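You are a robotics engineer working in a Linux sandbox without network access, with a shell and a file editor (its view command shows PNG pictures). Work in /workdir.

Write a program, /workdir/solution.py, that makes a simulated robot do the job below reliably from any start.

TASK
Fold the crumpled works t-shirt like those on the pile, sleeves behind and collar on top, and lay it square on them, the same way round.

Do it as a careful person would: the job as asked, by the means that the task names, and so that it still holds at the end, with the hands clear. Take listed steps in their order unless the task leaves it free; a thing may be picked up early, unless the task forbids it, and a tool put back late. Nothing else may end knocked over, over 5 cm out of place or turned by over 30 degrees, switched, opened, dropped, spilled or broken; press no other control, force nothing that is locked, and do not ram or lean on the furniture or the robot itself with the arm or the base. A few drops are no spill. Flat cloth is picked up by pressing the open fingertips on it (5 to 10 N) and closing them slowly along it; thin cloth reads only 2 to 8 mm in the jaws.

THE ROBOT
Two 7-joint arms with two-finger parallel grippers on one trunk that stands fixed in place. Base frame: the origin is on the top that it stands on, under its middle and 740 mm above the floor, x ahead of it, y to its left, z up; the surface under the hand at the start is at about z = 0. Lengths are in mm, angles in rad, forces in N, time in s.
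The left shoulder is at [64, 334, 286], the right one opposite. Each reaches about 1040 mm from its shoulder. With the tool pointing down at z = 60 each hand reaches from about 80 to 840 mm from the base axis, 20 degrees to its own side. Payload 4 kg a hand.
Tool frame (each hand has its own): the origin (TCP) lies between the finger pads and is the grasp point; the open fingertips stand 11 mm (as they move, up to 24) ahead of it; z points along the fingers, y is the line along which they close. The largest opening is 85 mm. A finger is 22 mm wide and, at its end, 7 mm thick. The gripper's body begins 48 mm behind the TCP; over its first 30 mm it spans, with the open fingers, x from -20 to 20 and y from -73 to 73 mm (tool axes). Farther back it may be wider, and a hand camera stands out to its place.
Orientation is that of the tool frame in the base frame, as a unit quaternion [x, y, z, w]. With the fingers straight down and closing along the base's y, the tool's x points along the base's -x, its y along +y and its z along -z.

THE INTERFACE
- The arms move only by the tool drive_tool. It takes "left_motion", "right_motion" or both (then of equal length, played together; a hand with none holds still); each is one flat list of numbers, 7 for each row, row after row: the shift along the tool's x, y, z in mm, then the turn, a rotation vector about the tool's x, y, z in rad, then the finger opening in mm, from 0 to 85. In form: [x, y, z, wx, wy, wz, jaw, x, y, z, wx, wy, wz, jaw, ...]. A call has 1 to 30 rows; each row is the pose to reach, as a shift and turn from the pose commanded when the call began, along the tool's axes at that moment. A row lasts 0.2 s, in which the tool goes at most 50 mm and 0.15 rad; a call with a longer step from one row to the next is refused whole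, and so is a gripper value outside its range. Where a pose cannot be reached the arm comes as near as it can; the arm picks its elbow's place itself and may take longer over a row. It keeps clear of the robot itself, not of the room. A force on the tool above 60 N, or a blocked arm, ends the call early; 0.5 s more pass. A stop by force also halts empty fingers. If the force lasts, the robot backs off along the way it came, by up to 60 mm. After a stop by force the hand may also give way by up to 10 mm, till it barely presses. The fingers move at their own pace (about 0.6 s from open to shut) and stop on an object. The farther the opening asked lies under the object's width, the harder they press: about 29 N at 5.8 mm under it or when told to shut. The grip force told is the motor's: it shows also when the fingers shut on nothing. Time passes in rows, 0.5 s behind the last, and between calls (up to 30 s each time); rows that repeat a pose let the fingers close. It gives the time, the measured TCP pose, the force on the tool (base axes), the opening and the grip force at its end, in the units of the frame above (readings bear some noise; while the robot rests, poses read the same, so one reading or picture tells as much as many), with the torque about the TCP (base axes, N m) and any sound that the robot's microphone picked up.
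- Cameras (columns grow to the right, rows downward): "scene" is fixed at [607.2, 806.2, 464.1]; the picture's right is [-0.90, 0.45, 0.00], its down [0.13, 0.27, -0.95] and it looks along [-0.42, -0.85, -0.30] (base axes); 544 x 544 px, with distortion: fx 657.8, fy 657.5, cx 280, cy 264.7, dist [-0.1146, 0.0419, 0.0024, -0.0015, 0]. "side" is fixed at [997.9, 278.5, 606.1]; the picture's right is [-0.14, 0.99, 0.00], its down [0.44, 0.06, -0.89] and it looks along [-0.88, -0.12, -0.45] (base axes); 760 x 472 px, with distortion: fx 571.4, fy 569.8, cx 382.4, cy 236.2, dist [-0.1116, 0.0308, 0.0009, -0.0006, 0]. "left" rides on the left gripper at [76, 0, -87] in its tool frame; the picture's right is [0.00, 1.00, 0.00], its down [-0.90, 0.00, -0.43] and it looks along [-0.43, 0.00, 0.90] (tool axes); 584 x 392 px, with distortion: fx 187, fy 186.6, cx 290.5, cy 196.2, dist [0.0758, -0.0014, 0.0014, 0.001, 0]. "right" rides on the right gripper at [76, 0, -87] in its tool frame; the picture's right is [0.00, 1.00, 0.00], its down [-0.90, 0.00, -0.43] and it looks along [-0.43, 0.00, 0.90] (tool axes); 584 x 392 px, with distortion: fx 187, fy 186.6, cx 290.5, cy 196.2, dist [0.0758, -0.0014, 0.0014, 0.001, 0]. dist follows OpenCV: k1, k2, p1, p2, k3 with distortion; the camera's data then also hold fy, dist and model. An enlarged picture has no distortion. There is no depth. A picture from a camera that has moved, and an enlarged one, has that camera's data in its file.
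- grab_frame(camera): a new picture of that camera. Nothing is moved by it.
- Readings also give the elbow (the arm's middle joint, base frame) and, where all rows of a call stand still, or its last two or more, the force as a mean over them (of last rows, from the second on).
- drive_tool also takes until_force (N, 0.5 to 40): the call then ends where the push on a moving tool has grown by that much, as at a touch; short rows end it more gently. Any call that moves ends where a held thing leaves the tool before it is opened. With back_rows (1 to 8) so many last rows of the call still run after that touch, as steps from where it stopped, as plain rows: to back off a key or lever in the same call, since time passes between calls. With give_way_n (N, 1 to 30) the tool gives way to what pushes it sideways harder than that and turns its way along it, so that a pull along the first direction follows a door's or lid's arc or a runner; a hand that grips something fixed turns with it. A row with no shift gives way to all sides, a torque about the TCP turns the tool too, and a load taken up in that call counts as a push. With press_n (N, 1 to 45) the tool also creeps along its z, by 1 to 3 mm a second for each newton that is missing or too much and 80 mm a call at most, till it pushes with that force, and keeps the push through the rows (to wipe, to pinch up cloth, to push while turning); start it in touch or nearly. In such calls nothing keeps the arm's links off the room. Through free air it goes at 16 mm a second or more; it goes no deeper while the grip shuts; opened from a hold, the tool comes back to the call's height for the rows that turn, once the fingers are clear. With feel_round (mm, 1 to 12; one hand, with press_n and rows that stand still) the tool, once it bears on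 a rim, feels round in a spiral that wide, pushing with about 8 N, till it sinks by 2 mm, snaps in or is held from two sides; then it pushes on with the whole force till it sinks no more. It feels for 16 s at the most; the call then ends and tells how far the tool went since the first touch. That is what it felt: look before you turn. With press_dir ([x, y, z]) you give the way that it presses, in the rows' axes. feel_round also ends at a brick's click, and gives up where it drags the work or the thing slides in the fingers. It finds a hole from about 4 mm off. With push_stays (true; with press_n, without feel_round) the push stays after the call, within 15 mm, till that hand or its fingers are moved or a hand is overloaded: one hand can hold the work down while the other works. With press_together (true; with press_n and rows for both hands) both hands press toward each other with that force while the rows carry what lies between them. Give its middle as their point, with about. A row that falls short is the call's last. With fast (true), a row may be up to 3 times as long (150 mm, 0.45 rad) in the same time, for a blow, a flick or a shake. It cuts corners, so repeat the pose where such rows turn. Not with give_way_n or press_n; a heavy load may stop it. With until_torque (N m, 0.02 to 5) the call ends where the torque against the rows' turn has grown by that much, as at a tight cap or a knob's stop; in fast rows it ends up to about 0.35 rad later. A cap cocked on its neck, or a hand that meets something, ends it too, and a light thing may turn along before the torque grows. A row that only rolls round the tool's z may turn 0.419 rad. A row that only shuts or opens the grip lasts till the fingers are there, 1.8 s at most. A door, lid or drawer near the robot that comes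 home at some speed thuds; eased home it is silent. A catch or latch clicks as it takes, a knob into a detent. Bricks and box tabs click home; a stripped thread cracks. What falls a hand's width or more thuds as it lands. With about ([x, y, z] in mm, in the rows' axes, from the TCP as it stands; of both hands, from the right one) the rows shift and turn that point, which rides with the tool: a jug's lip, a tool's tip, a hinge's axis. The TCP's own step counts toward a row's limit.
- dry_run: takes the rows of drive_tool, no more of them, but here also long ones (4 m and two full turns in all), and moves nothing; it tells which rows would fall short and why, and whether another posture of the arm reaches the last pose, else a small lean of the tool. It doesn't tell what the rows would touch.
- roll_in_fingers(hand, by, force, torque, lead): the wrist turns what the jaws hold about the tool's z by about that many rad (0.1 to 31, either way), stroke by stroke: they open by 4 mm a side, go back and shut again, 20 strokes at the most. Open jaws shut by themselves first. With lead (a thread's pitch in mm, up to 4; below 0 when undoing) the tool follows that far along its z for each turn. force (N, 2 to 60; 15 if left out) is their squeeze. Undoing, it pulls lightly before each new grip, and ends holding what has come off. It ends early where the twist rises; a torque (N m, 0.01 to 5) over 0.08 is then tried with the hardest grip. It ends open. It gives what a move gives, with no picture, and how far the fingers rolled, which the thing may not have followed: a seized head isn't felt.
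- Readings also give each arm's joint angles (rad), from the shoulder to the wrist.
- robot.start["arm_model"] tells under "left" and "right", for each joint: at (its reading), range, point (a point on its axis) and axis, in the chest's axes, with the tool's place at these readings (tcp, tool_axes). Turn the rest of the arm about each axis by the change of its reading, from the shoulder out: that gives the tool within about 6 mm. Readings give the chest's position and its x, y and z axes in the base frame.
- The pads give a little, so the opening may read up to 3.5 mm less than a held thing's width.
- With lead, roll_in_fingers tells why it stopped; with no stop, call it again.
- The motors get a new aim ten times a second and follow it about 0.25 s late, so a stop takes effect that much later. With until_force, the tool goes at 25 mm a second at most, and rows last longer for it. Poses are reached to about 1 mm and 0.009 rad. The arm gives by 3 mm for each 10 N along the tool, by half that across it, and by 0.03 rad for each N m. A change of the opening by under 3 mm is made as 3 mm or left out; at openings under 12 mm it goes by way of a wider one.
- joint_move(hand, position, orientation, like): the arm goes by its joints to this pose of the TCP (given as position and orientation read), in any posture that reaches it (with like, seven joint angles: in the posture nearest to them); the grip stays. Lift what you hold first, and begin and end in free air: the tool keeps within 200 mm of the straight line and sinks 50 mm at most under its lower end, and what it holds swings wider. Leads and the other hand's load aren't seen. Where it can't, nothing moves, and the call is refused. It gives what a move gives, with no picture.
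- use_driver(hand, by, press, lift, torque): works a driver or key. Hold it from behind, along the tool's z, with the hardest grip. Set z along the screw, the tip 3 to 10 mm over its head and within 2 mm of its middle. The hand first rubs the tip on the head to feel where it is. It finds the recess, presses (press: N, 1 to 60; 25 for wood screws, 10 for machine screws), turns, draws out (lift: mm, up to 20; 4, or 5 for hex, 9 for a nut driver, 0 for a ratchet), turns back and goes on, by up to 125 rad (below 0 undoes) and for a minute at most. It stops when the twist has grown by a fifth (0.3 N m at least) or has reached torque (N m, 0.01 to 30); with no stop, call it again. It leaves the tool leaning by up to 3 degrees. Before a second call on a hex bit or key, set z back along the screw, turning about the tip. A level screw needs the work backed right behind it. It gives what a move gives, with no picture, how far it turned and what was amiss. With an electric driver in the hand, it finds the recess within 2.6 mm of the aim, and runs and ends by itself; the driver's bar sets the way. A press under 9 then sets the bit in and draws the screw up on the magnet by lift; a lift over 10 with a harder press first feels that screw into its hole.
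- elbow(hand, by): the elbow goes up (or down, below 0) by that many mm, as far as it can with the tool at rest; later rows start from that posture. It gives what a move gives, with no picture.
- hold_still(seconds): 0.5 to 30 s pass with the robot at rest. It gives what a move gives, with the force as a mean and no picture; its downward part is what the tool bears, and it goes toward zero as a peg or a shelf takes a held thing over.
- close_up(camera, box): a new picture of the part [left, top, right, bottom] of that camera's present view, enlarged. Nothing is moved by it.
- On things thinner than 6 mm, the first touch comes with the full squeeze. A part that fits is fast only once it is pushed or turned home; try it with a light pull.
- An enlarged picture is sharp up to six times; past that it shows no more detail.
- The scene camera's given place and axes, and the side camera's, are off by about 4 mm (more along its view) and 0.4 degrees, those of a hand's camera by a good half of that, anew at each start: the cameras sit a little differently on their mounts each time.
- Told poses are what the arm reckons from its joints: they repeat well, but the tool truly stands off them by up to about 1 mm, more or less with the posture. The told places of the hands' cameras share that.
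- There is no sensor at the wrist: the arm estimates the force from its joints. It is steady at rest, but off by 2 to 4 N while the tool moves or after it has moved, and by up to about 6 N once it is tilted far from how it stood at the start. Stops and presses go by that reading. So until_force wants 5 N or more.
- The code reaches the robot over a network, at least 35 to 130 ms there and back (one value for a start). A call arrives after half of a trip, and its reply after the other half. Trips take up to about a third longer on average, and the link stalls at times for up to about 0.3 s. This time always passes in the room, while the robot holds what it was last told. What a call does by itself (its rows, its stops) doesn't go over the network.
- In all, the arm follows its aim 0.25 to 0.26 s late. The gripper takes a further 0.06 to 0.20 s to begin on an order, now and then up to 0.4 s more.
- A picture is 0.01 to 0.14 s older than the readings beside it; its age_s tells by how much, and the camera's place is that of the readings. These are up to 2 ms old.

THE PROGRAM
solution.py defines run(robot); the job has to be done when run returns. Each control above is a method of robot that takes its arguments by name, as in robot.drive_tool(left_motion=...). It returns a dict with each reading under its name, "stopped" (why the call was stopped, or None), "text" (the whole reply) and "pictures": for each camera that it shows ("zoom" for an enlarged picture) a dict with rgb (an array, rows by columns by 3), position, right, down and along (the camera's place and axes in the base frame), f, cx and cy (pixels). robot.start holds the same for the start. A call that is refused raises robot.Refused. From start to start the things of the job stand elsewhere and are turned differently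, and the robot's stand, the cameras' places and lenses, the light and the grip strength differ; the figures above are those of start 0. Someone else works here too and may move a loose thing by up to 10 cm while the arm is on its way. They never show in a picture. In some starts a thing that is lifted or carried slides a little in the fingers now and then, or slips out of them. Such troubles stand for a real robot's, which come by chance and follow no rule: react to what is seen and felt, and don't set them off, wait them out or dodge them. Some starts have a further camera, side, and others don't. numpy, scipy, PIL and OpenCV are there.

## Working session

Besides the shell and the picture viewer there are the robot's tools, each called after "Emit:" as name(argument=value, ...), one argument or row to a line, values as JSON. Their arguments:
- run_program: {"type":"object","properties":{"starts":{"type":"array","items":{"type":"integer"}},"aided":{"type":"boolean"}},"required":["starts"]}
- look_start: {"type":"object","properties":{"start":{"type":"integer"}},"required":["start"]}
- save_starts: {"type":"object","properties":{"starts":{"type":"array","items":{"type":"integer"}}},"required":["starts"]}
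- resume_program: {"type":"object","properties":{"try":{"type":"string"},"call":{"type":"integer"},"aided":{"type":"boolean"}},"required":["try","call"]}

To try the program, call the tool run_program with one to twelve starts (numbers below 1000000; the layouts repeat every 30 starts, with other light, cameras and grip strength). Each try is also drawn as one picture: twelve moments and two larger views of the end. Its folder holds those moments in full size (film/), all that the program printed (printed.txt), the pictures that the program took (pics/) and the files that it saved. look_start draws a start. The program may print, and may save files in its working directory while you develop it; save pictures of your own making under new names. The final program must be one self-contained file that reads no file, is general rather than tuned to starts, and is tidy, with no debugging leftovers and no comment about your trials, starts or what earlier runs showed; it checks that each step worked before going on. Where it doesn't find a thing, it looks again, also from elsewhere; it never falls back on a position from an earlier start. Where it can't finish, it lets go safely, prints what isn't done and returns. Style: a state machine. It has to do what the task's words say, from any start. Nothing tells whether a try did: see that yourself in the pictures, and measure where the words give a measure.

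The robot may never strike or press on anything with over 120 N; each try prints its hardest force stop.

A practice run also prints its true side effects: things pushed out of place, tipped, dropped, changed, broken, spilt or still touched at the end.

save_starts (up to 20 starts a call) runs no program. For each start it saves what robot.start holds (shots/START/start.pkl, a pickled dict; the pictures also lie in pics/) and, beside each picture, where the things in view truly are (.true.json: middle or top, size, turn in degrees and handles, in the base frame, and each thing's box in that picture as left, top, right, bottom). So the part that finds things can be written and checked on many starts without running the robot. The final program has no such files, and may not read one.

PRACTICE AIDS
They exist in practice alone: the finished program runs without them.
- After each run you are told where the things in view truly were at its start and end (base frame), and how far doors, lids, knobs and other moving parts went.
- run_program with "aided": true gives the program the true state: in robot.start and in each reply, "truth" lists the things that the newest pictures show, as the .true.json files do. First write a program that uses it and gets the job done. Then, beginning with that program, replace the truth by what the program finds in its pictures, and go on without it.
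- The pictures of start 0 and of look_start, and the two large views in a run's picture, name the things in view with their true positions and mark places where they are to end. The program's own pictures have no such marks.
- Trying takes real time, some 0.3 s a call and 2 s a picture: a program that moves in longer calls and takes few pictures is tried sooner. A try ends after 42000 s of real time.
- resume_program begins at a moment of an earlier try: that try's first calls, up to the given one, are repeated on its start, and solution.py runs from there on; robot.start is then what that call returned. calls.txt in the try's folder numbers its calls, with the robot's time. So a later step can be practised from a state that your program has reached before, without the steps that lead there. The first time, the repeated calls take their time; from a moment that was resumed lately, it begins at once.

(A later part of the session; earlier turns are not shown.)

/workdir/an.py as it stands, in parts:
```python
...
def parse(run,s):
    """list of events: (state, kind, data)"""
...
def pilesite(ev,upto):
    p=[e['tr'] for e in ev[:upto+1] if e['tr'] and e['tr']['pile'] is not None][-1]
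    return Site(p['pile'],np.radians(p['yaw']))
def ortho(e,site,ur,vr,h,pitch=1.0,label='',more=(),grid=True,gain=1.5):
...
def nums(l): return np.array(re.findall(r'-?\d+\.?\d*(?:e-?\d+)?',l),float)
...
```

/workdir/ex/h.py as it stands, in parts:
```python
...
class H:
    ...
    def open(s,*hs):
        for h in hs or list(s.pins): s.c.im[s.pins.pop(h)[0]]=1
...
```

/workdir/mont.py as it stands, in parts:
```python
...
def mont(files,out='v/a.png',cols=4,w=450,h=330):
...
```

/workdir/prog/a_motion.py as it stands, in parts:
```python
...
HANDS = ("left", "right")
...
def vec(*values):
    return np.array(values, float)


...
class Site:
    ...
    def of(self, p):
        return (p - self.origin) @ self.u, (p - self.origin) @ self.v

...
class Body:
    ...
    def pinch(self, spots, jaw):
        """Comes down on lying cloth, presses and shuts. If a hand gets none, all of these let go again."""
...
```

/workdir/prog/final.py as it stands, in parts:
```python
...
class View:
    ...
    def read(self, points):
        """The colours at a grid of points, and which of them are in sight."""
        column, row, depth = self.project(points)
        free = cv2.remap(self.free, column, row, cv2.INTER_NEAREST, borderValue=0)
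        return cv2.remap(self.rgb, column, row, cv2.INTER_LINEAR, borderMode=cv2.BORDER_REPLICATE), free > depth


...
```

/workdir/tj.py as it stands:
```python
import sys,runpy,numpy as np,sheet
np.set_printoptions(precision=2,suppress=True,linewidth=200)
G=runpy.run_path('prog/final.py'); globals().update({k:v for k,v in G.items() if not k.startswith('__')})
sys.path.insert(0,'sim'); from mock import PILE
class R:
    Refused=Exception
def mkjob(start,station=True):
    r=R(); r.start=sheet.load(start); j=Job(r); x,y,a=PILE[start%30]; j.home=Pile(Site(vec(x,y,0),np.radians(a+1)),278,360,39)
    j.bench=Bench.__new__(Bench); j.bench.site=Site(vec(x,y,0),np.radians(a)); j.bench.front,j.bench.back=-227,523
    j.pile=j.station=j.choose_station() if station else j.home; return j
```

```bash
cd /workdir; grep -n -B8 "no shirt hangs" runs/013_start53/log.txt | cut -c1-330 | head -50; ls runs/013_start53/pics | head -60 | tr '\n' ' '
```

```text
63-== take_lowest t=85.3 span=None drop=None at=None holding=['right'] pile=Pile([535.97 363.06],46.1,281x361,39)
64-  best_spot(<lambda>, [-0.9 -1.  -1.1 -1.2 -1.3 -1.4 -1.5 -1.6]) -> ([350. 180.   0.], [ 0.17 -0.99  0.  ])
65-   #45 drive 15  t=89.3 real=2499 | l [425, 464, 331] w85.1 F[0, 0, 0] q[-0.5, 0.2, -0.2, 1.5, 0.0, 1.5, 0.3] | r [348, 191, 850] w6.5 F[6, -3, -1] q[0.9, 0.2, -0.2, 0.6, 0.1, 1.1, -1.1]
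66-      text: the left forearm leant on something, up to 4 N
67-   #46 pic side [[292.0, 431.0, 480.0], [408.0, 521.0, 347.0], [405.0, 523.0, 446.0], [352.0, 191.0, 830.0]] [381.0, 451.0, 708.0] 0.17 862.0 [541.0, 369.0, 29.0] 46.0
68-   #47 drive 6  t=91.2 real=2637 | r [322, 337, 852] w6.5 F[7, -4, 0] q[1.1, 0.3, -0.2, 0.6, 0.2, 0.7, -1.3]
69-   #48 drive 8  t=93.5 real=2777 | l [563, 631, 129] w85.1 F[-2, 0, 1] q[-0.8, 1.2, -0.4, 0.5, 0.0, 1.8, 1.2]
70-   #49 pic left [[409.0, 656.0, 467.0], [306.0, 701.0, 266.0], [339.0, 691.0, 375.0], [324.0, 339.0, 833.0]] [390.0, 477.0, 602.0] 0.18 863.0 [541.0, 369.0, 29.0] 46.0
71:Set back: no shirt hangs from the hands
--
74-   #51 drive 3  t=96.0 real=2928 | l [562, 630, 250] w50.4 F[0, 0, 0] q[-0.8, 0.9, -0.4, 0.6, 0.0, 1.8, 1.2]
75-== take_lowest t=96.0 span=None drop=None at=None holding=['right'] pile=Pile([535.97 363.06],46.1,281x361,39)
76-  best_spot(<lambda>, [-0.9 -1.  -1.1 -1.2 -1.3 -1.4 -1.5 -1.6]) -> ([350. 180.   0.], [ 0.17 -0.99  0.  ])
77-   #52 drive 16  t=100.3 real=3184 | l [426, 464, 329] w85.1 F[0, 2, 1] q[-0.6, 0.2, -0.3, 1.5, 0.1, 1.4, 0.3] | r [348, 190, 850] w5.9 F[4, -2, -1] q[0.9, 0.2, -0.2, 0.6, 0.1, 1.1, -1.1]
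78-   #53 pic side [[193.0, 412.0, 716.0], [58.0, 489.0, 556.0], [107.0, 459.0, 653.0], [349.0, 191.0, 831.0]] [201.0, 301.0, 642.0] 0.18 862.0 [541.0, 369.0, 29.0] 46.0
79-   #54 drive 6  t=102.2 real=3321 | r [323, 338, 851] w5.9 F[5, -5, -2] q[1.1, 0.3, -0.2, 0.6, 0.2, 0.7, -1.3]
80-   #55 drive 8  t=104.4 real=3470 | l [565, 632, 131] w85.1 F[-1, 0, 1] q[-0.8, 1.2, -0.4, 0.5, 0.1, 1.8, 1.2]
81-   #56 pic left [[398.0, 653.0, 473.0], [296.0, 709.0, 259.0], [338.0, 687.0, 371.0], [323.0, 342.0, 833.0]] [387.0, 461.0, 591.0] 0.18 863.0 [541.0, 369.0, 29.0] 46.0
82:Set back: no shirt hangs from the hands
--
85-   #58 drive 3  t=107.2 real=3654 | l [565, 631, 250] w50.4 F[-2, 1, 0] q[-0.8, 0.9, -0.4, 0.6, 0.0, 1.8, 1.2]
86-== take_lowest t=107.2 span=None drop=None at=None holding=['right'] pile=Pile([535.97 363.06],46.1,281x361,39)
87-  best_spot(<lambda>, [-0.9 -1.  -1.1 -1.2 -1.3 -1.4 -1.5 -1.6]) -> ([350. 180.   0.], [ 0.17 -0.99  0.  ])
88-   #59 drive 16  t=111.3 real=3964 | l [426, 465, 329] w85.1 F[-1, 2, -1] q[-0.6, 0.2, -0.3, 1.5, 0.1, 1.4, 0.3] | r [349, 190, 851] w5.6 F[5, -4, -1] q[0.9, 0.2, -0.2, 0.6, 0.1, 1.1, -1.1]
89-   #60 pic side [[165.0, 411.0, 749.0], [76.0, 484.0, 547.0], [109.0, 460.0, 661.0], [348.0, 190.0, 833.0]] [200.0, 305.0, 635.0] 0.18 861.0 [541.0, 369.0, 29.0] 46.0
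90-   #61 drive 6  t=113.2 real=4161 | r [323, 337, 850] w5.6 F[5, -6, -1] q[1.1, 0.3, -0.3, 0.6, 0.2, 0.7, -1.3]
91-   #62 drive 8  t=116.2 real=4401 | l [563, 631, 131] w85.1 F[-1, 0, 0] q[-0.8, 1.2, -0.4, 0.5, 0.1, 1.8, 1.2]
92-   #63 pic left [[374.0, 653.0, 482.0], [288.0, 677.0, 252.0], [323.0, 680.0, 374.0], [322.0, 340.0, 832.0]] [371.0, 450.0, 575.0] 0.16 859.0 [541.0, 369.0, 29.0] 46.0
93:Set back: no shirt hangs from the hands
--
96-   #65 drive 3  t=119.5 real=4621 | l [563, 630, 250] w50.4 F[-1, 1, 0] q[-0.8, 0.9, -0.5, 0.6, 0.1, 1.8, 1.2]
97-== take_lowest t=119.5 span=None drop=None at=None holding=['right'] pile=Pile([535.97 363.06],46.1,281x361,39)
98-  best_spot(<lambda>, [-0.9 -1.  -1.1 -1.2 -1.3 -1.4 -1.5 -1.6]) -> ([350. 180.   0.], [ 0.17 -0.99  0.  ])
99-   #66 drive 16  t=123.8 real=4945 | l [426, 465, 330] w85.1 F[0, 0, 0] q[-0.7, 0.2, -0.4, 1.5, 0.1, 1.5, 0.3] | r [348, 191, 849] w5.2 F[4, -4, -3] q[0.9, 0.2, -0.3, 0.6, 0.1, 1.1, -1.1]
100-   #67 pic side [[331.0, 286.0, 345.0], [140.0, 277.0, 145.0], [173.0, 320.0, 241.0], [348.0, 193.0, 831.0]] [336.0, 238.0, 526.0] 0.11 860.0 [541.0, 369.0, 29.0] 46.0
101-   #68 drive 6  t=126.5 real=5133 | r [322, 338, 851] w5.2 F[6, -5, -3] q[1.1, 0.3, -0.3, 0.6, 0.2, 0.7, -1.3]
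102-   #69 drive 8  t=128.7 real=5241 | l [565, 631, 130] w85.1 F[0, 0, 0] q[-0.8, 1.2, -0.5, 0.5, 0.1, 1.8, 1.2]
103-   #70 pic left [[376.0, 342.0, 353.0], [285.0, 297.0, 123.0], [311.0, 376.0, 215.0], [322.0, 344.0, 834.0]] [363.0, 341.0, 535.0] 0.08 862.0 [541.0, 369.0, 29.0] 46.0
104:Set back: no shirt hangs from the hands
--
107-   #72 drive 3  t=131.2 real=5433 | l [566, 630, 250] w50.4 F[-2, 0, -2] q[-0.8, 1.0, -0.5, 0.6, 0.1, 1.8, 1.2]
108-== take_lowest t=131.2 span=None drop=None at=None holding=['right'] pile=Pile([535.97 363.06],46.1,281x361,39)
109-  best_spot(<lambda>, [-0.9 -1.  -1.1 -1.2 -1.3 -1.4 -1.5 -1.6]) -> ([350. 180.   0.], [ 0.17 -0.99  0.  ])
110-   #73 drive 16  t=135.9 real=5700 | l [427, 463, 331] w85.1 F[0, 2, 0] q[-0.7, 0.2, -0.4, 1.5, 0.1, 1.5, 0.3] | r [348, 191, 849] w5.2 F[4, -3, -1] q[0.9, 0.2, -0.3, 0.6, 0.1, 1.1, -1.1]
111-   #74 pic side [[404.0, 168.0, 349.0], [319.0, 165.0, 127.0], [347.0, 239.0, 213.0], [349.0, 191.0, 832.0]] [377.0, 174.0, 529.0] 0.07 860.0 [541.0, 369.0, 29.0] 46.0
112-   #75 drive 6  t=137.8 real=5803 | r [322, 336, 851] w5.2 F[5, -4, -2] q[1.1, 0.3, -0.3, 0.6, 0.2, 0.7, -1.3]
113-   #76 drive 8  t=140.0 real=5914 | l [562, 631, 131] w85.1 F[-1, 1, 1] q[-0.8, 1.2, -0.5, 0.5, 0.1, 1.8, 1.2]
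114-   #77 pic left [[382.0, 317.0, 354.0], [298.0, 305.0, 131.0], [320.0, 383.0, 217.0], [321.0, 341.0, 833.0]] [356.0, 321.0, 535.0] 0.07 861.0 [541.0, 369.0, 29.0] 46.0
115:Set back: no shirt hangs from the hands
--
000_left.json 000_left.png 000_right.json 000_right.png 000_scene.json 000_scene.png 000_side.json 000_side.png 002_scene.json 002_scene.png 003_side.json 003_side.png 006_left.json 006_left.png 008_left.json 008_left.png 011_right.json 011_right.png 013_right.json 013_right.png 016_left.json 016_left.png 023_left.json 023_left.png 028_right.json 028_right.png 029_left.json 029_left.png 030_scene.json 030_scene.png 031_side.json 031_side.png 033_right.json 033_right.png 040_side.json 040_side.png 043_side.json 043_side.png 049_left.json 049_left.png 051_side.json 051_side.png 052_left.json 052_left.png 057_side.json 057_side.png 061_left.json 061_left.png 066_side.json 066_side.png 069_left.json 069_left.png 074_side.json 074_side.png 078_left.json 078_left.png 083_side.json 083_side.png 087_left.json 087_left.png 
```

```bash
cd /workdir; cat mont.py rv.py; sed -n 38,62p runs/013_start53/log.txt | cut -c1-300; python3 -c "
import cv2,numpy as np
from mont import mont
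fs=['runs/013_start53/pics/%s.png'%x for x in ('040_side','043_side','049_left','051_side','052_left','078_left')]
ims=[cv2.resize(cv2.imread(f),(584,392)) for f in fs]
cv2.imwrite('v/a.png',np.vstack([np.hstack(ims[:3]),np.hstack(ims[3:])]))"
```

```text
import sys,cv2,glob,numpy as np
def mont(files,out='v/a.png',cols=4,w=450,h=330):
    ims=[]
    for f in files:
        im=cv2.imread(f) if isinstance(f,str) else f; k=min(w/im.shape[1],h/im.shape[0]); im=cv2.resize(im,None,fx=k,fy=k,interpolation=cv2.INTER_AREA if k<1 else cv2.INTER_CUBIC)[:h,:w]
        c=np.zeros((h,w,3),'u1'); c[:im.shape[0],:im.shape[1]]=im
        if isinstance(f,str): cv2.putText(c,f.replace('runs/','').replace('pics/','').replace('.png','').replace('start',''),(3,14),0,.45,(0,0,255))
        ims.append(c)
    while len(ims)%cols: ims.append(ims[0]*0)
    cv2.imwrite(out,np.vstack([np.hstack(ims[i:i+cols]) for i in range(0,len(ims),cols)]))
if __name__=='__main__': mont(sys.argv[2:],cols=int(sys.argv[1]),w=1800//int(sys.argv[1]),h=1260//int(sys.argv[1]))
"""real views from run folders"""
import json,cv2,glob,os,re,numpy as np
from tj import *
class FB:
    jaw={'left':85,'right':85}
    def rods(self): return (np.zeros((0,3)),np.zeros((0,3)),np.zeros(0))
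def rpic(f):
    f=f.replace('.png',''); p=json.load(open(f+'.json')); p['rgb']=cv2.imread(f+'.png')[...,::-1].copy(); return p
def rview(f,body=None):
    cam=re.search(r'_(left|right|scene|side|zoom)',os.path.basename(f)).group(1)
    return View(rpic(f),body or FB(),cam)
   #29 drive 6 {'press_n': 7} t=59.1 real=318 | r [332, -32, 1] w45.5 F[-1, -1, 8] q[0.7, 0.7, -0.2, 2.0, 0.2, 0.5, -0.7]
   #30 drive 3 {'press_n': 7} t=61.6 real=494 | r [332, -31, 4] w7.6 F[-1, -1, 7] q[0.7, 0.7, -0.2, 2.0, 0.2, 0.5, -0.7]
  pinch({right: [330.78 -32.6    0.     0.3    0.     0.     0.  ]}, 45) -> True
  pinch_tip(right, [349.46 -23.88   0.  ], [0.95 0.3  0.  ]) -> [349.88 -26.67   0.  ]
== take_lowest t=61.6 span=None drop=None at=None holding=['right'] pile=Pile([460.99 285.18],46.1,281x361,39)
  best_spot(<lambda>, [-0.9 -1.  -1.1 -1.2 -1.3 -1.4 -1.5 -1.6]) -> ([350. 180.   0.], [ 0.17 -0.99  0.  ])
   #31 drive 21  t=66.5 real=920 | l [427, 463, 330] w84.8 F[-1, 0, 0] q[-0.3, 0.2, 0.0, 1.5, -0.0, 1.5, 0.4] | r [346, 192, 845] w6.8 F[4, -5, -5] q[0.9, 0.2, -0.2, 0.6, 0.1, 1.1, -1.1]
   #32 pic side [[261.0, 234.0, 349.0], [470.0, 206.0, 137.0], [333.0, 262.0, 227.0], [351.0, 197.0, 828.0]] [303.0, 146.0, 561.0] 0.13 857.0 [459.0, 285.0, 29.0] 46.0
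   #33 drive 13  t=71.9 real=1283 | l [348, 167, 2] w84.8 F[0, 2, -2] q[1.2, 0.8, 0.1, 2.2, 1.0, 0.6, -2.9]
   #34 pic side [[266.0, 164.0, 351.0], [411.0, 243.0, 126.0], [323.0, 213.0, 219.0], [351.0, 199.0, 830.0]] [340.0, 126.0, 565.0] 0.09 858.0 [459.0, 285.0, 29.0] 46.0
   #35 drive 7  t=74.0 real=1400 | l [443, 267, 4] w86.8 F[-1, -2, 9] q[0.9, 0.8, 0.4, 2.3, 1.5, 0.3, -2.9]
   #36 drive 6  t=75.0 real=1448 | l [420, 243, 32] w84.8 F[-1, 1, -1] q[0.9, 0.7, 0.2, 2.3, 1.2, 0.5, -2.7]
      STOP stopped in row 2 (left hand): the held thing left the tool; the commanded pose is now the measured one
   #37 drive 4  t=76.4 real=1527 | l [420, 243, 200] w84.8 F[0, 0, -2] q[0.8, 0.2, 0.0, 2.1, 0.8, 0.9, -2.1]
   #38 drive 6  t=79.5 real=1734 | l [517, 343, 420] w84.8 F[-1, 1, 0] q[-0.1, 0.4, -0.2, 1.0, 0.1, 1.8, -0.8]
   #39 pic left [[451.0, 348.0, 457.0], [476.0, 414.0, 429.0], [504.0, 393.0, 530.0], [352.0, 197.0, 829.0]] [481.0, 388.0, 736.0] 0.13 858.0 [541.0, 369.0, 29.0] 46.0
  refit(View, False) -> None
   #40 drive 12  t=82.8 real=1941 | l [483, 375, 470] w84.8 F[-1, 2, -2] q[-0.4, 0.3, -0.4, 1.0, 0.1, 1.8, 0.8]
   #41 pic side [[388.0, 390.0, 488.0], [529.0, 413.0, 481.0], [528.0, 390.0, 586.0], [352.0, 197.0, 829.0]] [423.0, 415.0, 777.0] 0.14 858.0 [541.0, 369.0, 29.0] 46.0
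   #42 pic left [[389.0, 388.0, 489.0], [529.0, 413.0, 481.0], [528.0, 390.0, 586.0], [352.0, 197.0, 829.0]] [423.0, 415.0, 777.0] 0.14 858.0 [541.0, 369.0, 29.0] 46.0
  refit(View, False) -> None
Set back: the pile does not show where it was
== recover t=82.8 span=None drop=None at=None holding=['right'] pile=Pile([535.97 363.06],46.1,281x361,39)
   #43 drive 1  t=84.5 real=2079 | l [482, 374, 470] w49.7 F[-1, 2, -1] q[-0.4, 0.3, -0.4, 1.0, 0.1, 1.8, 0.8]
   #44 drive 1  t=85.3 real=2136 | l [482, 374, 470] w49.7 F[-1, 2, -1] q[-0.4, 0.3, -0.4, 1.0, 0.1, 1.8, 0.8]
```

View /workdir/v/a.png

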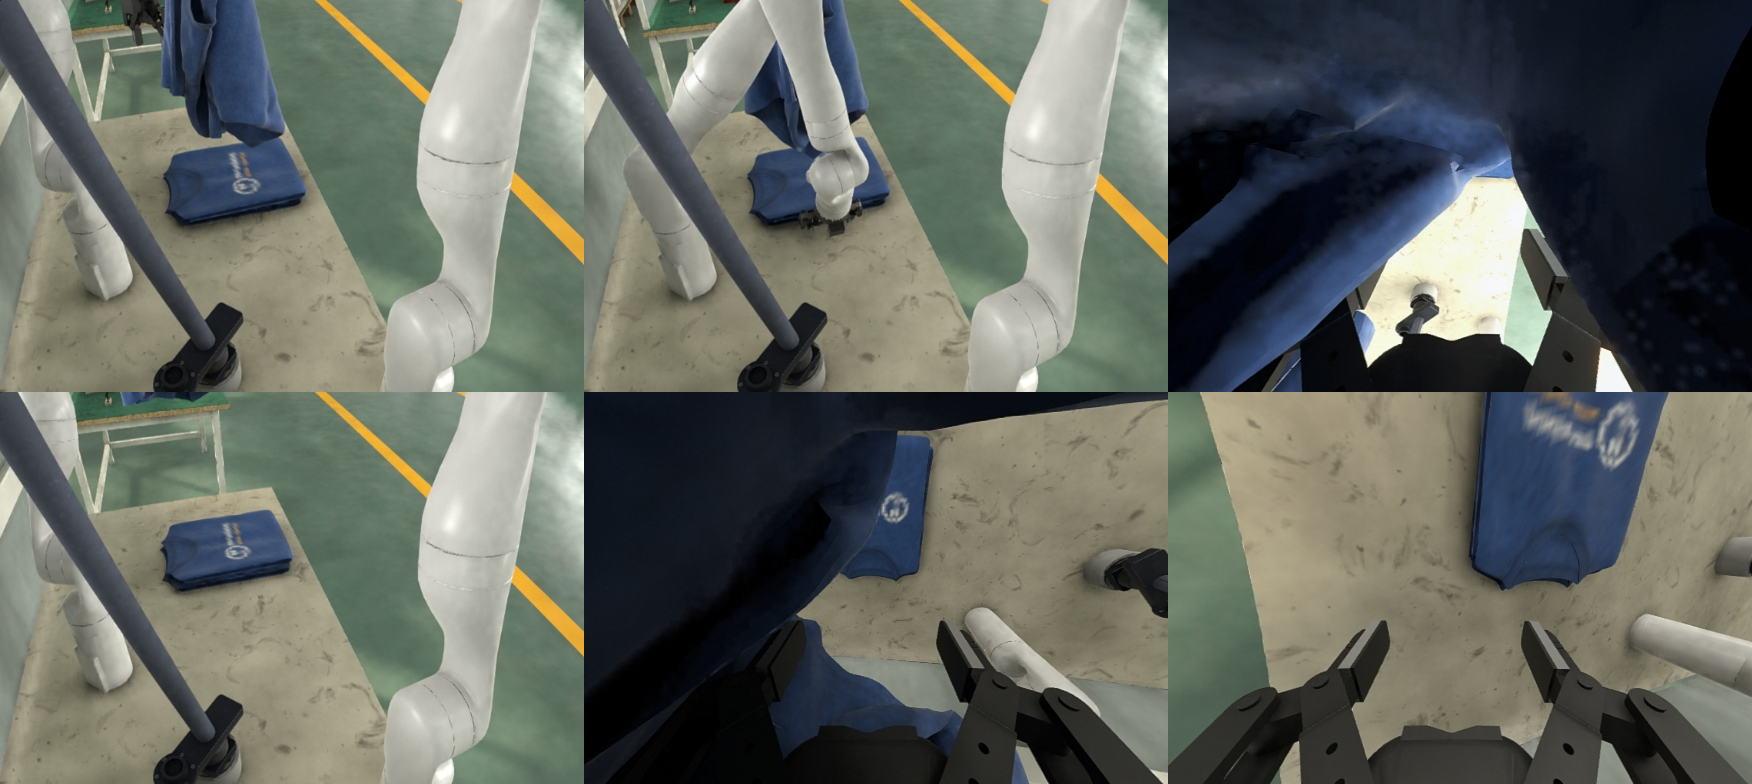

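```bash
cd /workdir; for s in 32 42; do grep -n -B7 "no shirt hangs" runs/013_start$s/log.txt | cut -c1-300 | head -18; done; grep -h "hanging_length" runs/013_start*/log.txt | tr '\n' ' '; python3 -c "
from an import *
ims=[]
for s in (30,31,32,33,34,37,38,39,41,42,56):
    ev=parse('013',s)
    L=open(f'runs/013_start{s}/log.txt').read().split('\n')
    for i,l in enumerate(L):
        if l.startswith('  hanging_length') or (l.startswith('Set back: no shirt') and s!=56):
            c=int(re.match(r'\s+#(\d+)',L[i-1]).group(1)); e=[e for e in ev if e['call']==c][0]; im=cv2.imread(e['f']); cv2.putText(im,f'{s} '+l[-8:]+' true %d'%(850-e['tr']['C'][:,2].min()),(5,25),0,.8,(0,0,255),2); ims.append(im)
mont(ims,cols=4,w=440,h=296)
"
```

```text
42-== take_lowest t=61.9 span=None drop=None at=None holding=['right'] pile=Pile([564.03 395.32],46.3,280x361,36)
43-  best_spot(<lambda>, [-0.9 -1.  -1.1 -1.2 -1.3 -1.4 -1.5 -1.6]) -> ([360. 190.   0.], [ 0.17 -0.99  0.  ])
44-   #31 drive 20  t=66.5 real=910 | l [426, 463, 330] w85.2 F[-1, -1, 0] q[-0.4, 0.2, -0.0, 1.5, 0.0, 1.5, 0.4] | r [358, 204, 843] w7.2 F[-1, -1, -1] q[1.0, 0.2, -0.1, 0.6, 0.1, 1.1, -1.1]
45-   #32 pic side [[354.0, 343.0, 364.0], [436.0, 154.0, 144.0], [344.0, 294.0, 244.0], [372.0, 209.0, 830.0]] [290.0, 218.0, 559.0] 0.12 861.0 [565.0, 391.0, 29.0] 46.0
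46-   #33 drive 6  t=68.4 real=1056 | r [332, 346, 853] w7.2 F[2, 0, -2] q[1.1, 0.4, -0.2, 0.6, 0.1, 0.7, -1.2]
47-   #34 drive 8  t=71.4 real=1236 | l [569, 643, 129] w85.2 F[0, 0, 0] q[-0.7, 1.2, -0.2, 0.5, -0.1, 1.8, 1.3]
48-   #35 pic left [[218.0, 414.0, 378.0], [389.0, 405.0, 154.0], [268.0, 375.0, 251.0], [345.0, 357.0, 841.0]] [293.0, 323.0, 570.0] 0.1 868.0 [565.0, 391.0, 29.0] 46.0
49:Set back: no shirt hangs from the hands
42-== take_lowest t=58.8 span=None drop=None at=None holding=['right'] pile=Pile([531.53 360.95],46.3,275x355,39)
43-  best_spot(<lambda>, [-0.9 -1.  -1.1 -1.2 -1.3 -1.4 -1.5 -1.6]) -> ([350. 180.   0.], [ 0.17 -0.99  0.  ])
44-   #31 drive 21  t=63.7 real=888 | l [427, 464, 330] w85.3 F[-1, 0, -1] q[-0.3, 0.2, 0.0, 1.5, -0.0, 1.5, 0.4] | r [349, 195, 845] w6.0 F[0, 0, 0] q[1.0, 0.2, -0.2, 0.6, 0.1, 1.1, -1.1]
45-   #32 pic side [[249.0, 292.0, 358.0], [382.0, 213.0, 134.0], [326.0, 280.0, 232.0], [357.0, 199.0, 831.0]] [309.0, 164.0, 550.0] 0.1 863.0 [530.0, 355.0, 29.0] 46.0
46-   #33 drive 6  t=65.5 real=1020 | r [321, 337, 853] w6.0 F[-1, -2, -1] q[1.1, 0.3, -0.2, 0.6, 0.2, 0.7, -1.3]
47-   #34 drive 8  t=67.7 real=1180 | l [563, 629, 129] w85.3 F[0, 1, 2] q[-0.7, 1.2, -0.1, 0.5, -0.2, 1.8, 1.3]
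48-   #35 pic left [[231.0, 294.0, 369.0], [349.0, 348.0, 143.0], [253.0, 376.0, 238.0], [329.0, 345.0, 838.0]] [333.0, 287.0, 562.0] 0.08 866.0 [530.0, 355.0, 29.0] 46.0
49:Set back: no shirt hangs from the hands
--
53-== take_lowest t=70.1 span=None drop=None at=None holding=['right'] pile=Pile([531.53 360.95],46.3,275x355,39)
54-  best_spot(<lambda>, [-0.9 -1.  -1.1 -1.2 -1.3 -1.4 -1.5 -1.6]) -> ([350. 180.   0.], [ 0.17 -0.99  0.  ])
55-   #38 drive 16  t=74.3 real=1497 | l [426, 465, 330] w85.3 F[1, 0, -1] q[-0.4, 0.2, -0.0, 1.5, 0.0, 1.5, 0.4] | r [348, 190, 850] w5.7 F[0, -1, -1] q[0.9, 0.2, -0.2, 0.6, 0.1, 1.1, -1.1]
56-   #39 pic side [[300.0, 120.0, 357.0], [392.0, 228.0, 133.0], [294.0, 196.0, 221.0], [353.0, 193.0, 836.0]] [373.0, 127.0, 543.0] 0.09 867.0 [530.0, 355.0, 29.0] 46.0
57-   #40 drive 6  t=76.1 real=1578 | r [322, 336, 851] w5.7 F[-2, -1, -1] q[1.1, 0.3, -0.2, 0.6, 0.2, 0.7, -1.3]
58-   #41 drive 8  t=78.2 real=1666 | l [562, 630, 130] w85.3 F[-2, 1, 1] q[-0.7, 1.2, -0.2, 0.5, -0.1, 1.8, 1.3]
59-   #42 pic left [[249.0, 295.0, 359.0], [370.0, 368.0, 136.0], [276.0, 374.0, 223.0], [327.0, 342.0, 837.0]] [319.0, 276.0, 544.0] 0.09 863.0 [530.0, 355.0, 29.0] 46.0
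60:Set back: no shirt hangs from the hands
  hanging_length(right) -> 729.9   hanging_length(right) -> 716.3   hanging_length(right) -> 736.1   hanging_length(right) -> 719.7   hanging_length(right) -> 721.6   hanging_length(right) -> 720.2   hanging_length(left) -> 650.1   hanging_length(right) -> 721.3   hanging_length(right) -> 724.3   hanging_length(right) -> 722.1   hanging_length(right) -> 725.3   hanging_length(right) -> 722.0 
```

View /workdir/v/a.png

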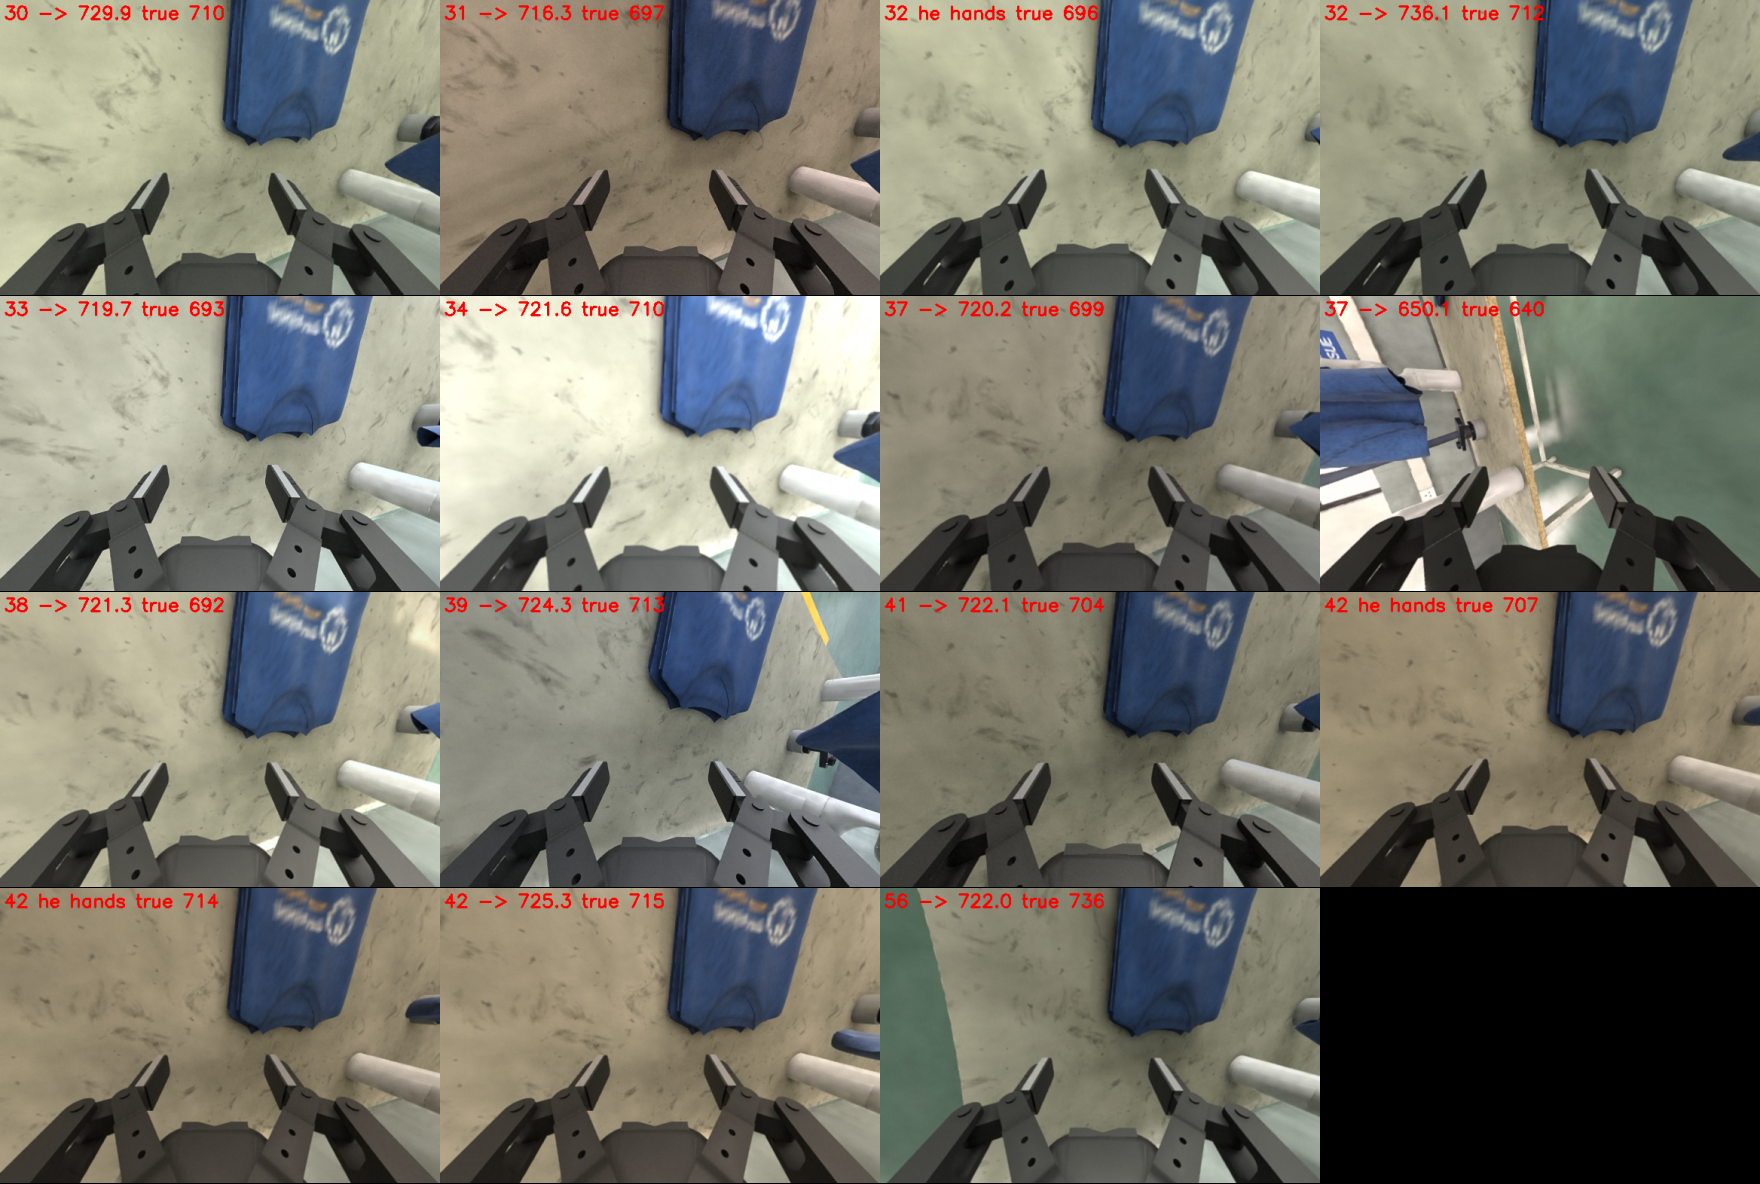

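```bash
cd /workdir; ls runs/013_start30 | head -20; cat fin.py pks.py; python3 fin.py 013 30 31 32 33 34 37 38 39 41 42 56; grep TRUTH runs/013_start30/log.txt | tail -1 | cut -c1-1500
```

```text
calls.txt
film
film.png
log.txt
pics
printed.txt
solution.py
import sys; from an import *
def fin(run,s):
    L=[l for l in open(f'runs/{run}_start{s}/log.txt') if l.startswith('  TRUTH')]
    if not L: return
    T=ast.literal_eval(L[-1].strip()[6:]); p=T['p']; site=Site(vec(*p['centre']),np.radians(p['yaw'])); f=lambda q:np.round([*site.of(vec(*q)),q[2]]).astype(int).tolist()
    print(s,'centre',f(T['s']['centre']),'corners',[f(q) for q in T['s']['corners']],'own',[f(q) for q in T['s']['own_corners']],'neck',f(T['s']['neck']),'top',T['s']['top_z'])
if __name__=='__main__':
    for s in sys.argv[2:]: fin(sys.argv[1],int(s))
import sys; from an import *
run=sys.argv[1]; ims=[]
for d in sorted(glob.glob(f'runs/{run}_start*'),key=lambda d:int(d.split('start')[1])):
    s=int(d.split('start')[1]); ev=parse(run,s); i=[k for k,e in enumerate(ev) if e['state']=='inspect' and e['cam'] in HANDS]
    if not i: continue
    v=re.search(r'VARIANT(.*)',open(d+'/log.txt').read())
    ims.append(ortho(ev[i[-1]],pilesite(ev,i[-1]),(-200,200),(-235,235),55.,1.0,f"{s} {v.group(1) if v else ''}"))
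mont(ims,cols=4 if len(ims)<9 else 6,w=400 if len(ims)<9 else 320,h=470 if len(ims)<9 else 376)
30 centre [-10, -27, 51] corners [[-145, 143, 48], [-152, -176, 60], [110, -188, 68], [128, 130, 41]] own [[-37, 116, 40], [26, 105, 41], [-45, -12, 40], [46, 40, 49]] neck [2, 150, 41] top 94.0
31 centre [6, -29, 52] corners [[-145, 133, 48], [-123, -180, 65], [133, -190, 67], [139, 133, 55]] own [[-69, 99, 53], [10, 75, 41], [-41, 17, 40], [60, 33, 51]] neck [-12, 151, 41] top 95.0
32 centre [-8, -27, 52] corners [[-155, 132, 40], [-136, -177, 48], [132, -176, 67], [119, 137, 50]] own [[-64, 114, 41], [-28, 77, 40], [-66, 7, 40], [56, 27, 49]] neck [-12, 159, 41] top 89.0
33 centre [-11, -13, 54] corners [[-123, 171, 42], [-138, -178, 59], [117, -160, 77], [112, 169, 55]] own [[-40, 52, 60], [27, 86, 49], [-66, 18, 40], [33, 70, 61]] neck [3, 185, 43] top 110.0
34 centre [-5, -37, 52] corners [[-130, 143, 40], [-137, -188, 59], [114, -211, 59], [122, 151, 61]] own [[-83, 66, 45], [-26, 40, 45], [-56, 24, 40], [53, 29, 53]] neck [7, 132, 41] top 97.0
37 centre [-7, -35, 53] corners [[-146, 121, 48], [-145, -176, 56], [99, -200, 84], [123, 122, 47]] own [[-57, 123, 43], [-27, 87, 41], [-45, 3, 40], [28, 10, 49]] neck [-15, 139, 42] top 91.0
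38 centre [-11, -29, 52] corners [[-149, 122, 42], [-140, -175, 58], [120, -187, 71], [115, 142, 49]] own [[-16, 97, 41], [25, 127, 41], [-44, -25, 40], [20, 53, 52]] neck [21, 144, 45] top 89.0
39 centre [-1, -45, 55] corners [[-129, 139, 44], [-128, -187, 56], [130, -196, 66], [123, 126, 54]] own [[9, 49, 61], [12, 61, 41], [-50, -39, 40], [37, 51, 49]] neck [4, 117, 41] top 95.0
41 centre [-3, -28, 52] corners [[-153, 119, 36], [-125, -183, 54], [116, -184, 75], [135, 124, 53]] own [[-23, 103, 41], [32, 115, 41], [-45, -13, 40], [43, 48, 48]] neck [3, 146, 41] top 94.0
42 centre [-1, -31, 53] corners [[-146, 127, 51], [-130, -177, 64], [125, -190, 63], [116, 137, 54]] own [[-28, 122, 44], [35, 122, 41], [-57, -46, 40], [50, 51, 50]] neck [13, 138, 46] top 93.0
56 centre [-12, -29, 53] corners [[-145, 139, 39], [-135, -191, 65], [109, -184, 92], [114, 151, 51]] own [[-20, 71, 50], [46, 97, 43], [-63, -4, 40], [7, 32, 51]] neck [14, 143, 41] top 102.0
  TRUTH {'s': {'name': 'works t-shirt', 'centre': [552.0, 330.0, 51.0], 'corners': [[335.0, 339.0, 48.0], [571.0, 125.0, 60.0], [752.0, 315.0, 68.0], [524.0, 537.0, 41.0]], 'top_z': 94.0, 'own_corners': [[426.0, 403.0, 40.0], [476.0, 443.0, 41.0], [517.0, 313.0, 40.0], [538.0, 416.0, 49.0]], 'lies_open': 0.27, 'neck': [426.0, 455.0, 41.0]}, 'p': {'name': 'folded works t-shirt', 'centre': [538.0, 355.0, 29.0], 'size': [286.0, 372.0, 20.0], 'yaw': 49.0, 'tilt': 0, 'foot_top_z': [20.0, 39.0]}}
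```

```bash
cd /workdir; ls runs/013_start38/film; python3 pks.py 013; cp v/a.png v/pk13.png; python3 -c "
import cv2
im=cv2.imread('runs/013_start38/film.png'); print(im.shape); cv2.imwrite('v/b.png',im[im.shape[0]*5//10:])"
```

```text
00_0s.png
01_20s.png
02_35s.png
03_48s.png
04_69s.png
05_82s.png
06_91s.png
07_103s.png
08_116s.png
09_143s.png
10_160s.png
11_187s.png
(1000, 1280, 3)
```

View /workdir/v/b.png

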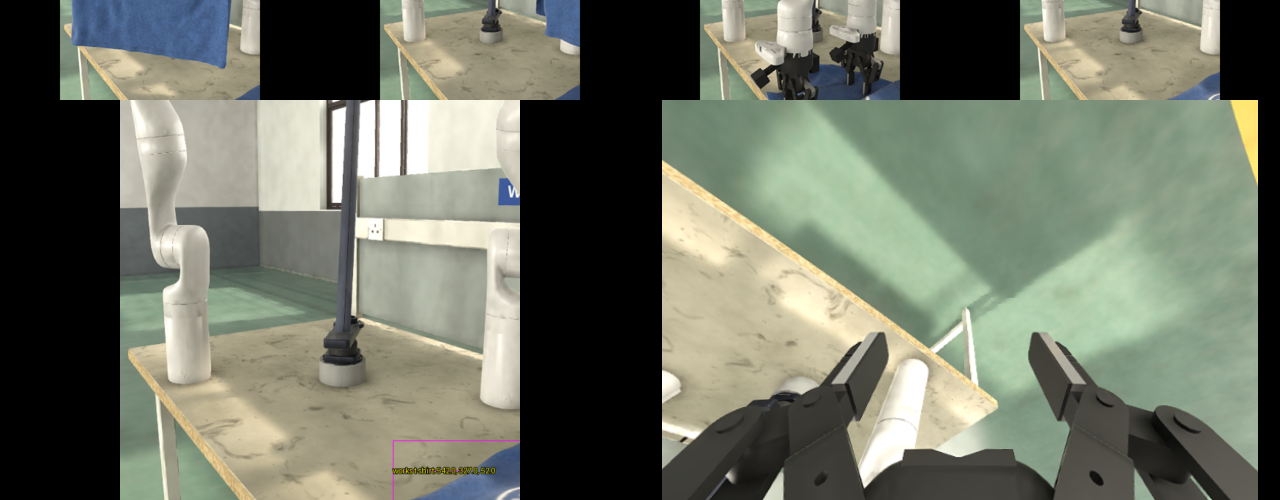

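View /workdir/v/pk13.png

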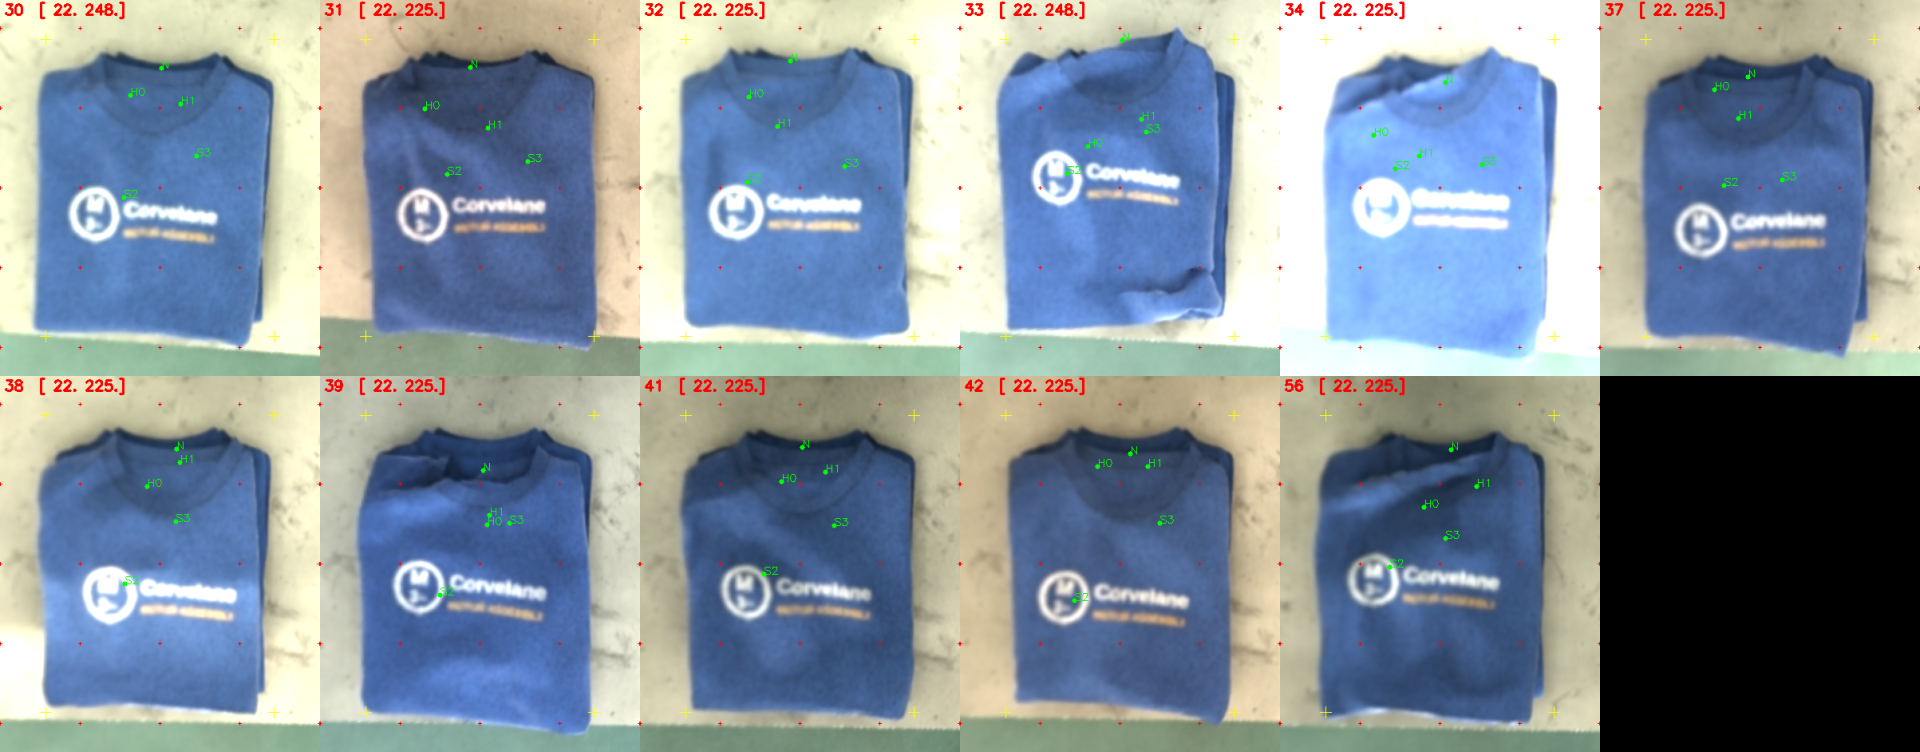

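```bash
cd /workdir; cat > hf.py <<'E'
import sys; from an import *
run=sys.argv[1]; ims=[]; ims2=[]
for d in sorted(glob.glob(f'runs/{run}_start*'),key=lambda d:int(d.split('start')[1])):
    s=int(d.split('start')[1]); ev=parse(run,s); i=[k for k,e in enumerate(ev) if e['state']=='fold_sides' and e['cam'] in HANDS]
    if not i: continue
    site=pilesite(ev,i[-1]); f=lambda q:np.round([*site.of(vec(*q))]).astype(int).tolist()
    L=open(d+'/log.txt').read(); pl=[l for l in L.split('\n') if l.startswith('  pinch({')]
    N=nums(pl[-1]); M=nums(pl[-2]); j=[k for k,e in enumerate(ev) if e['state']=='fold_across' and e['cam'] in HANDS]
    e=ev[i[-1]]; e2=ev[j[-1]]
    print(s,'T-lay H',[f(q) for q in e2['tr']['C'][:2]],'N',f(e2['tr']['neck']),'M',f(M[:3]),f(M[7:10]),'| half: H',[f(q) for q in e['tr']['C'][:2]],'S',[f(q) for q in e['tr']['C'][2:]],'neck',f(e['tr']['neck']),'pinch',f(N[:3]),f(N[7:10]))
    im=ortho(e,site,(-500,280),(-260,240),20.,1.3,f"{s}")
    for p in (N[:3],N[7:10]): u,v=site.of(p); cv2.circle(im,(int((u+500)/1.3),int((240-v)/1.3)),9,(0,255,255),1)
    ims.append(im)
    im=ortho(e2,site,(-400,400),(-260,480),25.,1.6,f"{s}",more=[ev[j[-2]]])
    for p in (M[:3],M[7:10]): u,v=site.of(p); cv2.circle(im,(int((u+400)/1.6),int((480-v)/1.6)),9,(0,255,255),1)
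    ims2.append(im)
mont(ims,cols=3,w=600,h=385); mont(ims2,out='v/b.png',cols=4,w=480,h=444)
E
python3 hf.py 013
```

```text
30 T-lay H [[-219, -105], [180, -156]] N [-29, 159] M [-228, 130] [186, 116] | half: H [[-318, 39], [92, 101]] S [[149, -25], [-349, 34]] neck [-105, 129] pinch [-239, -182] [-231, 44]
31 T-lay H [[-196, -113], [172, -149]] N [-59, 200] M [-242, 140] [172, 147] | half: H [[-280, 37], [102, 86]] S [[156, 5], [-372, -41]] neck [-126, 129] pinch [-231, -184] [-235, 19]
32 T-lay H [[-223, -120], [169, -127]] N [-45, 187] M [-244, 142] [176, 145] | half: H [[-315, 61], [109, 67]] S [[147, -22], [-378, -34]] neck [-122, 138] pinch [-237, -186] [-238, 17]
33 T-lay H [[-251, -153], [163, -195]] N [-45, 192] M [-235, 98] [173, 99] | half: H [[-279, -31], [100, 64]] S [[125, 10], [-361, 12]] neck [-90, 169] pinch [-223, -190] [-223, 36]
34 T-lay H [[-245, -161], [171, -135]] N [-96, 200] M [-266, 135] [160, 129] | half: H [[-287, 10], [127, 7]] S [[96, 31], [-370, -24]] neck [-134, 148] pinch [-252, -185] [-249, 18]
37 T-lay H [[-210, -161], [200, -177]] N [-79, 200] M [-218, 99] [178, 100] | half: H [[-317, 104], [130, 105]] S [[143, -11], [-374, -22]] neck [-137, 118] pinch [-253, -187] [-253, 16]
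38 T-lay H [[-240, -127], [160, -175]] N [-32, 137] M [-217, 107] [169, 108] | half: H [[-327, 67], [88, 122]] S [[153, -53], [-376, -31]] neck [-81, 107] pinch [-223, -201] [-223, 2]
39 T-lay H [[-225, -91], [170, -146]] N [0, 206] M [-218, 138] [184, 140] | half: H [[-302, -32], [76, 100]] S [[143, -70], [-317, 43]] neck [-84, 123] pinch [-224, -190] [-225, 13]
41 T-lay H [[-253, -134], [152, -209]] N [-44, 181] M [-227, 116] [183, 120] | half: H [[-319, -12], [84, 120]] S [[146, -27], [-356, 25]] neck [-101, 116] pinch [-229, -200] [-230, 3]
42 T-lay H [[-207, -183], [172, -148]] N [-22, 141] M [-209, 114] [189, 116] | half: H [[-346, 44], [69, 124]] S [[155, -27], [-394, 22]] neck [-110, 112] pinch [-235, -188] [-236, 15]
56 T-lay H [[-256, -194], [151, -204]] N [-25, 132] M [-227, 85] [171, 86] | half: H [[-346, -34], [77, 70]] S [[139, -5], [-357, 21]] neck [-108, 155] pinch [-246, -191] [-246, 12]
```

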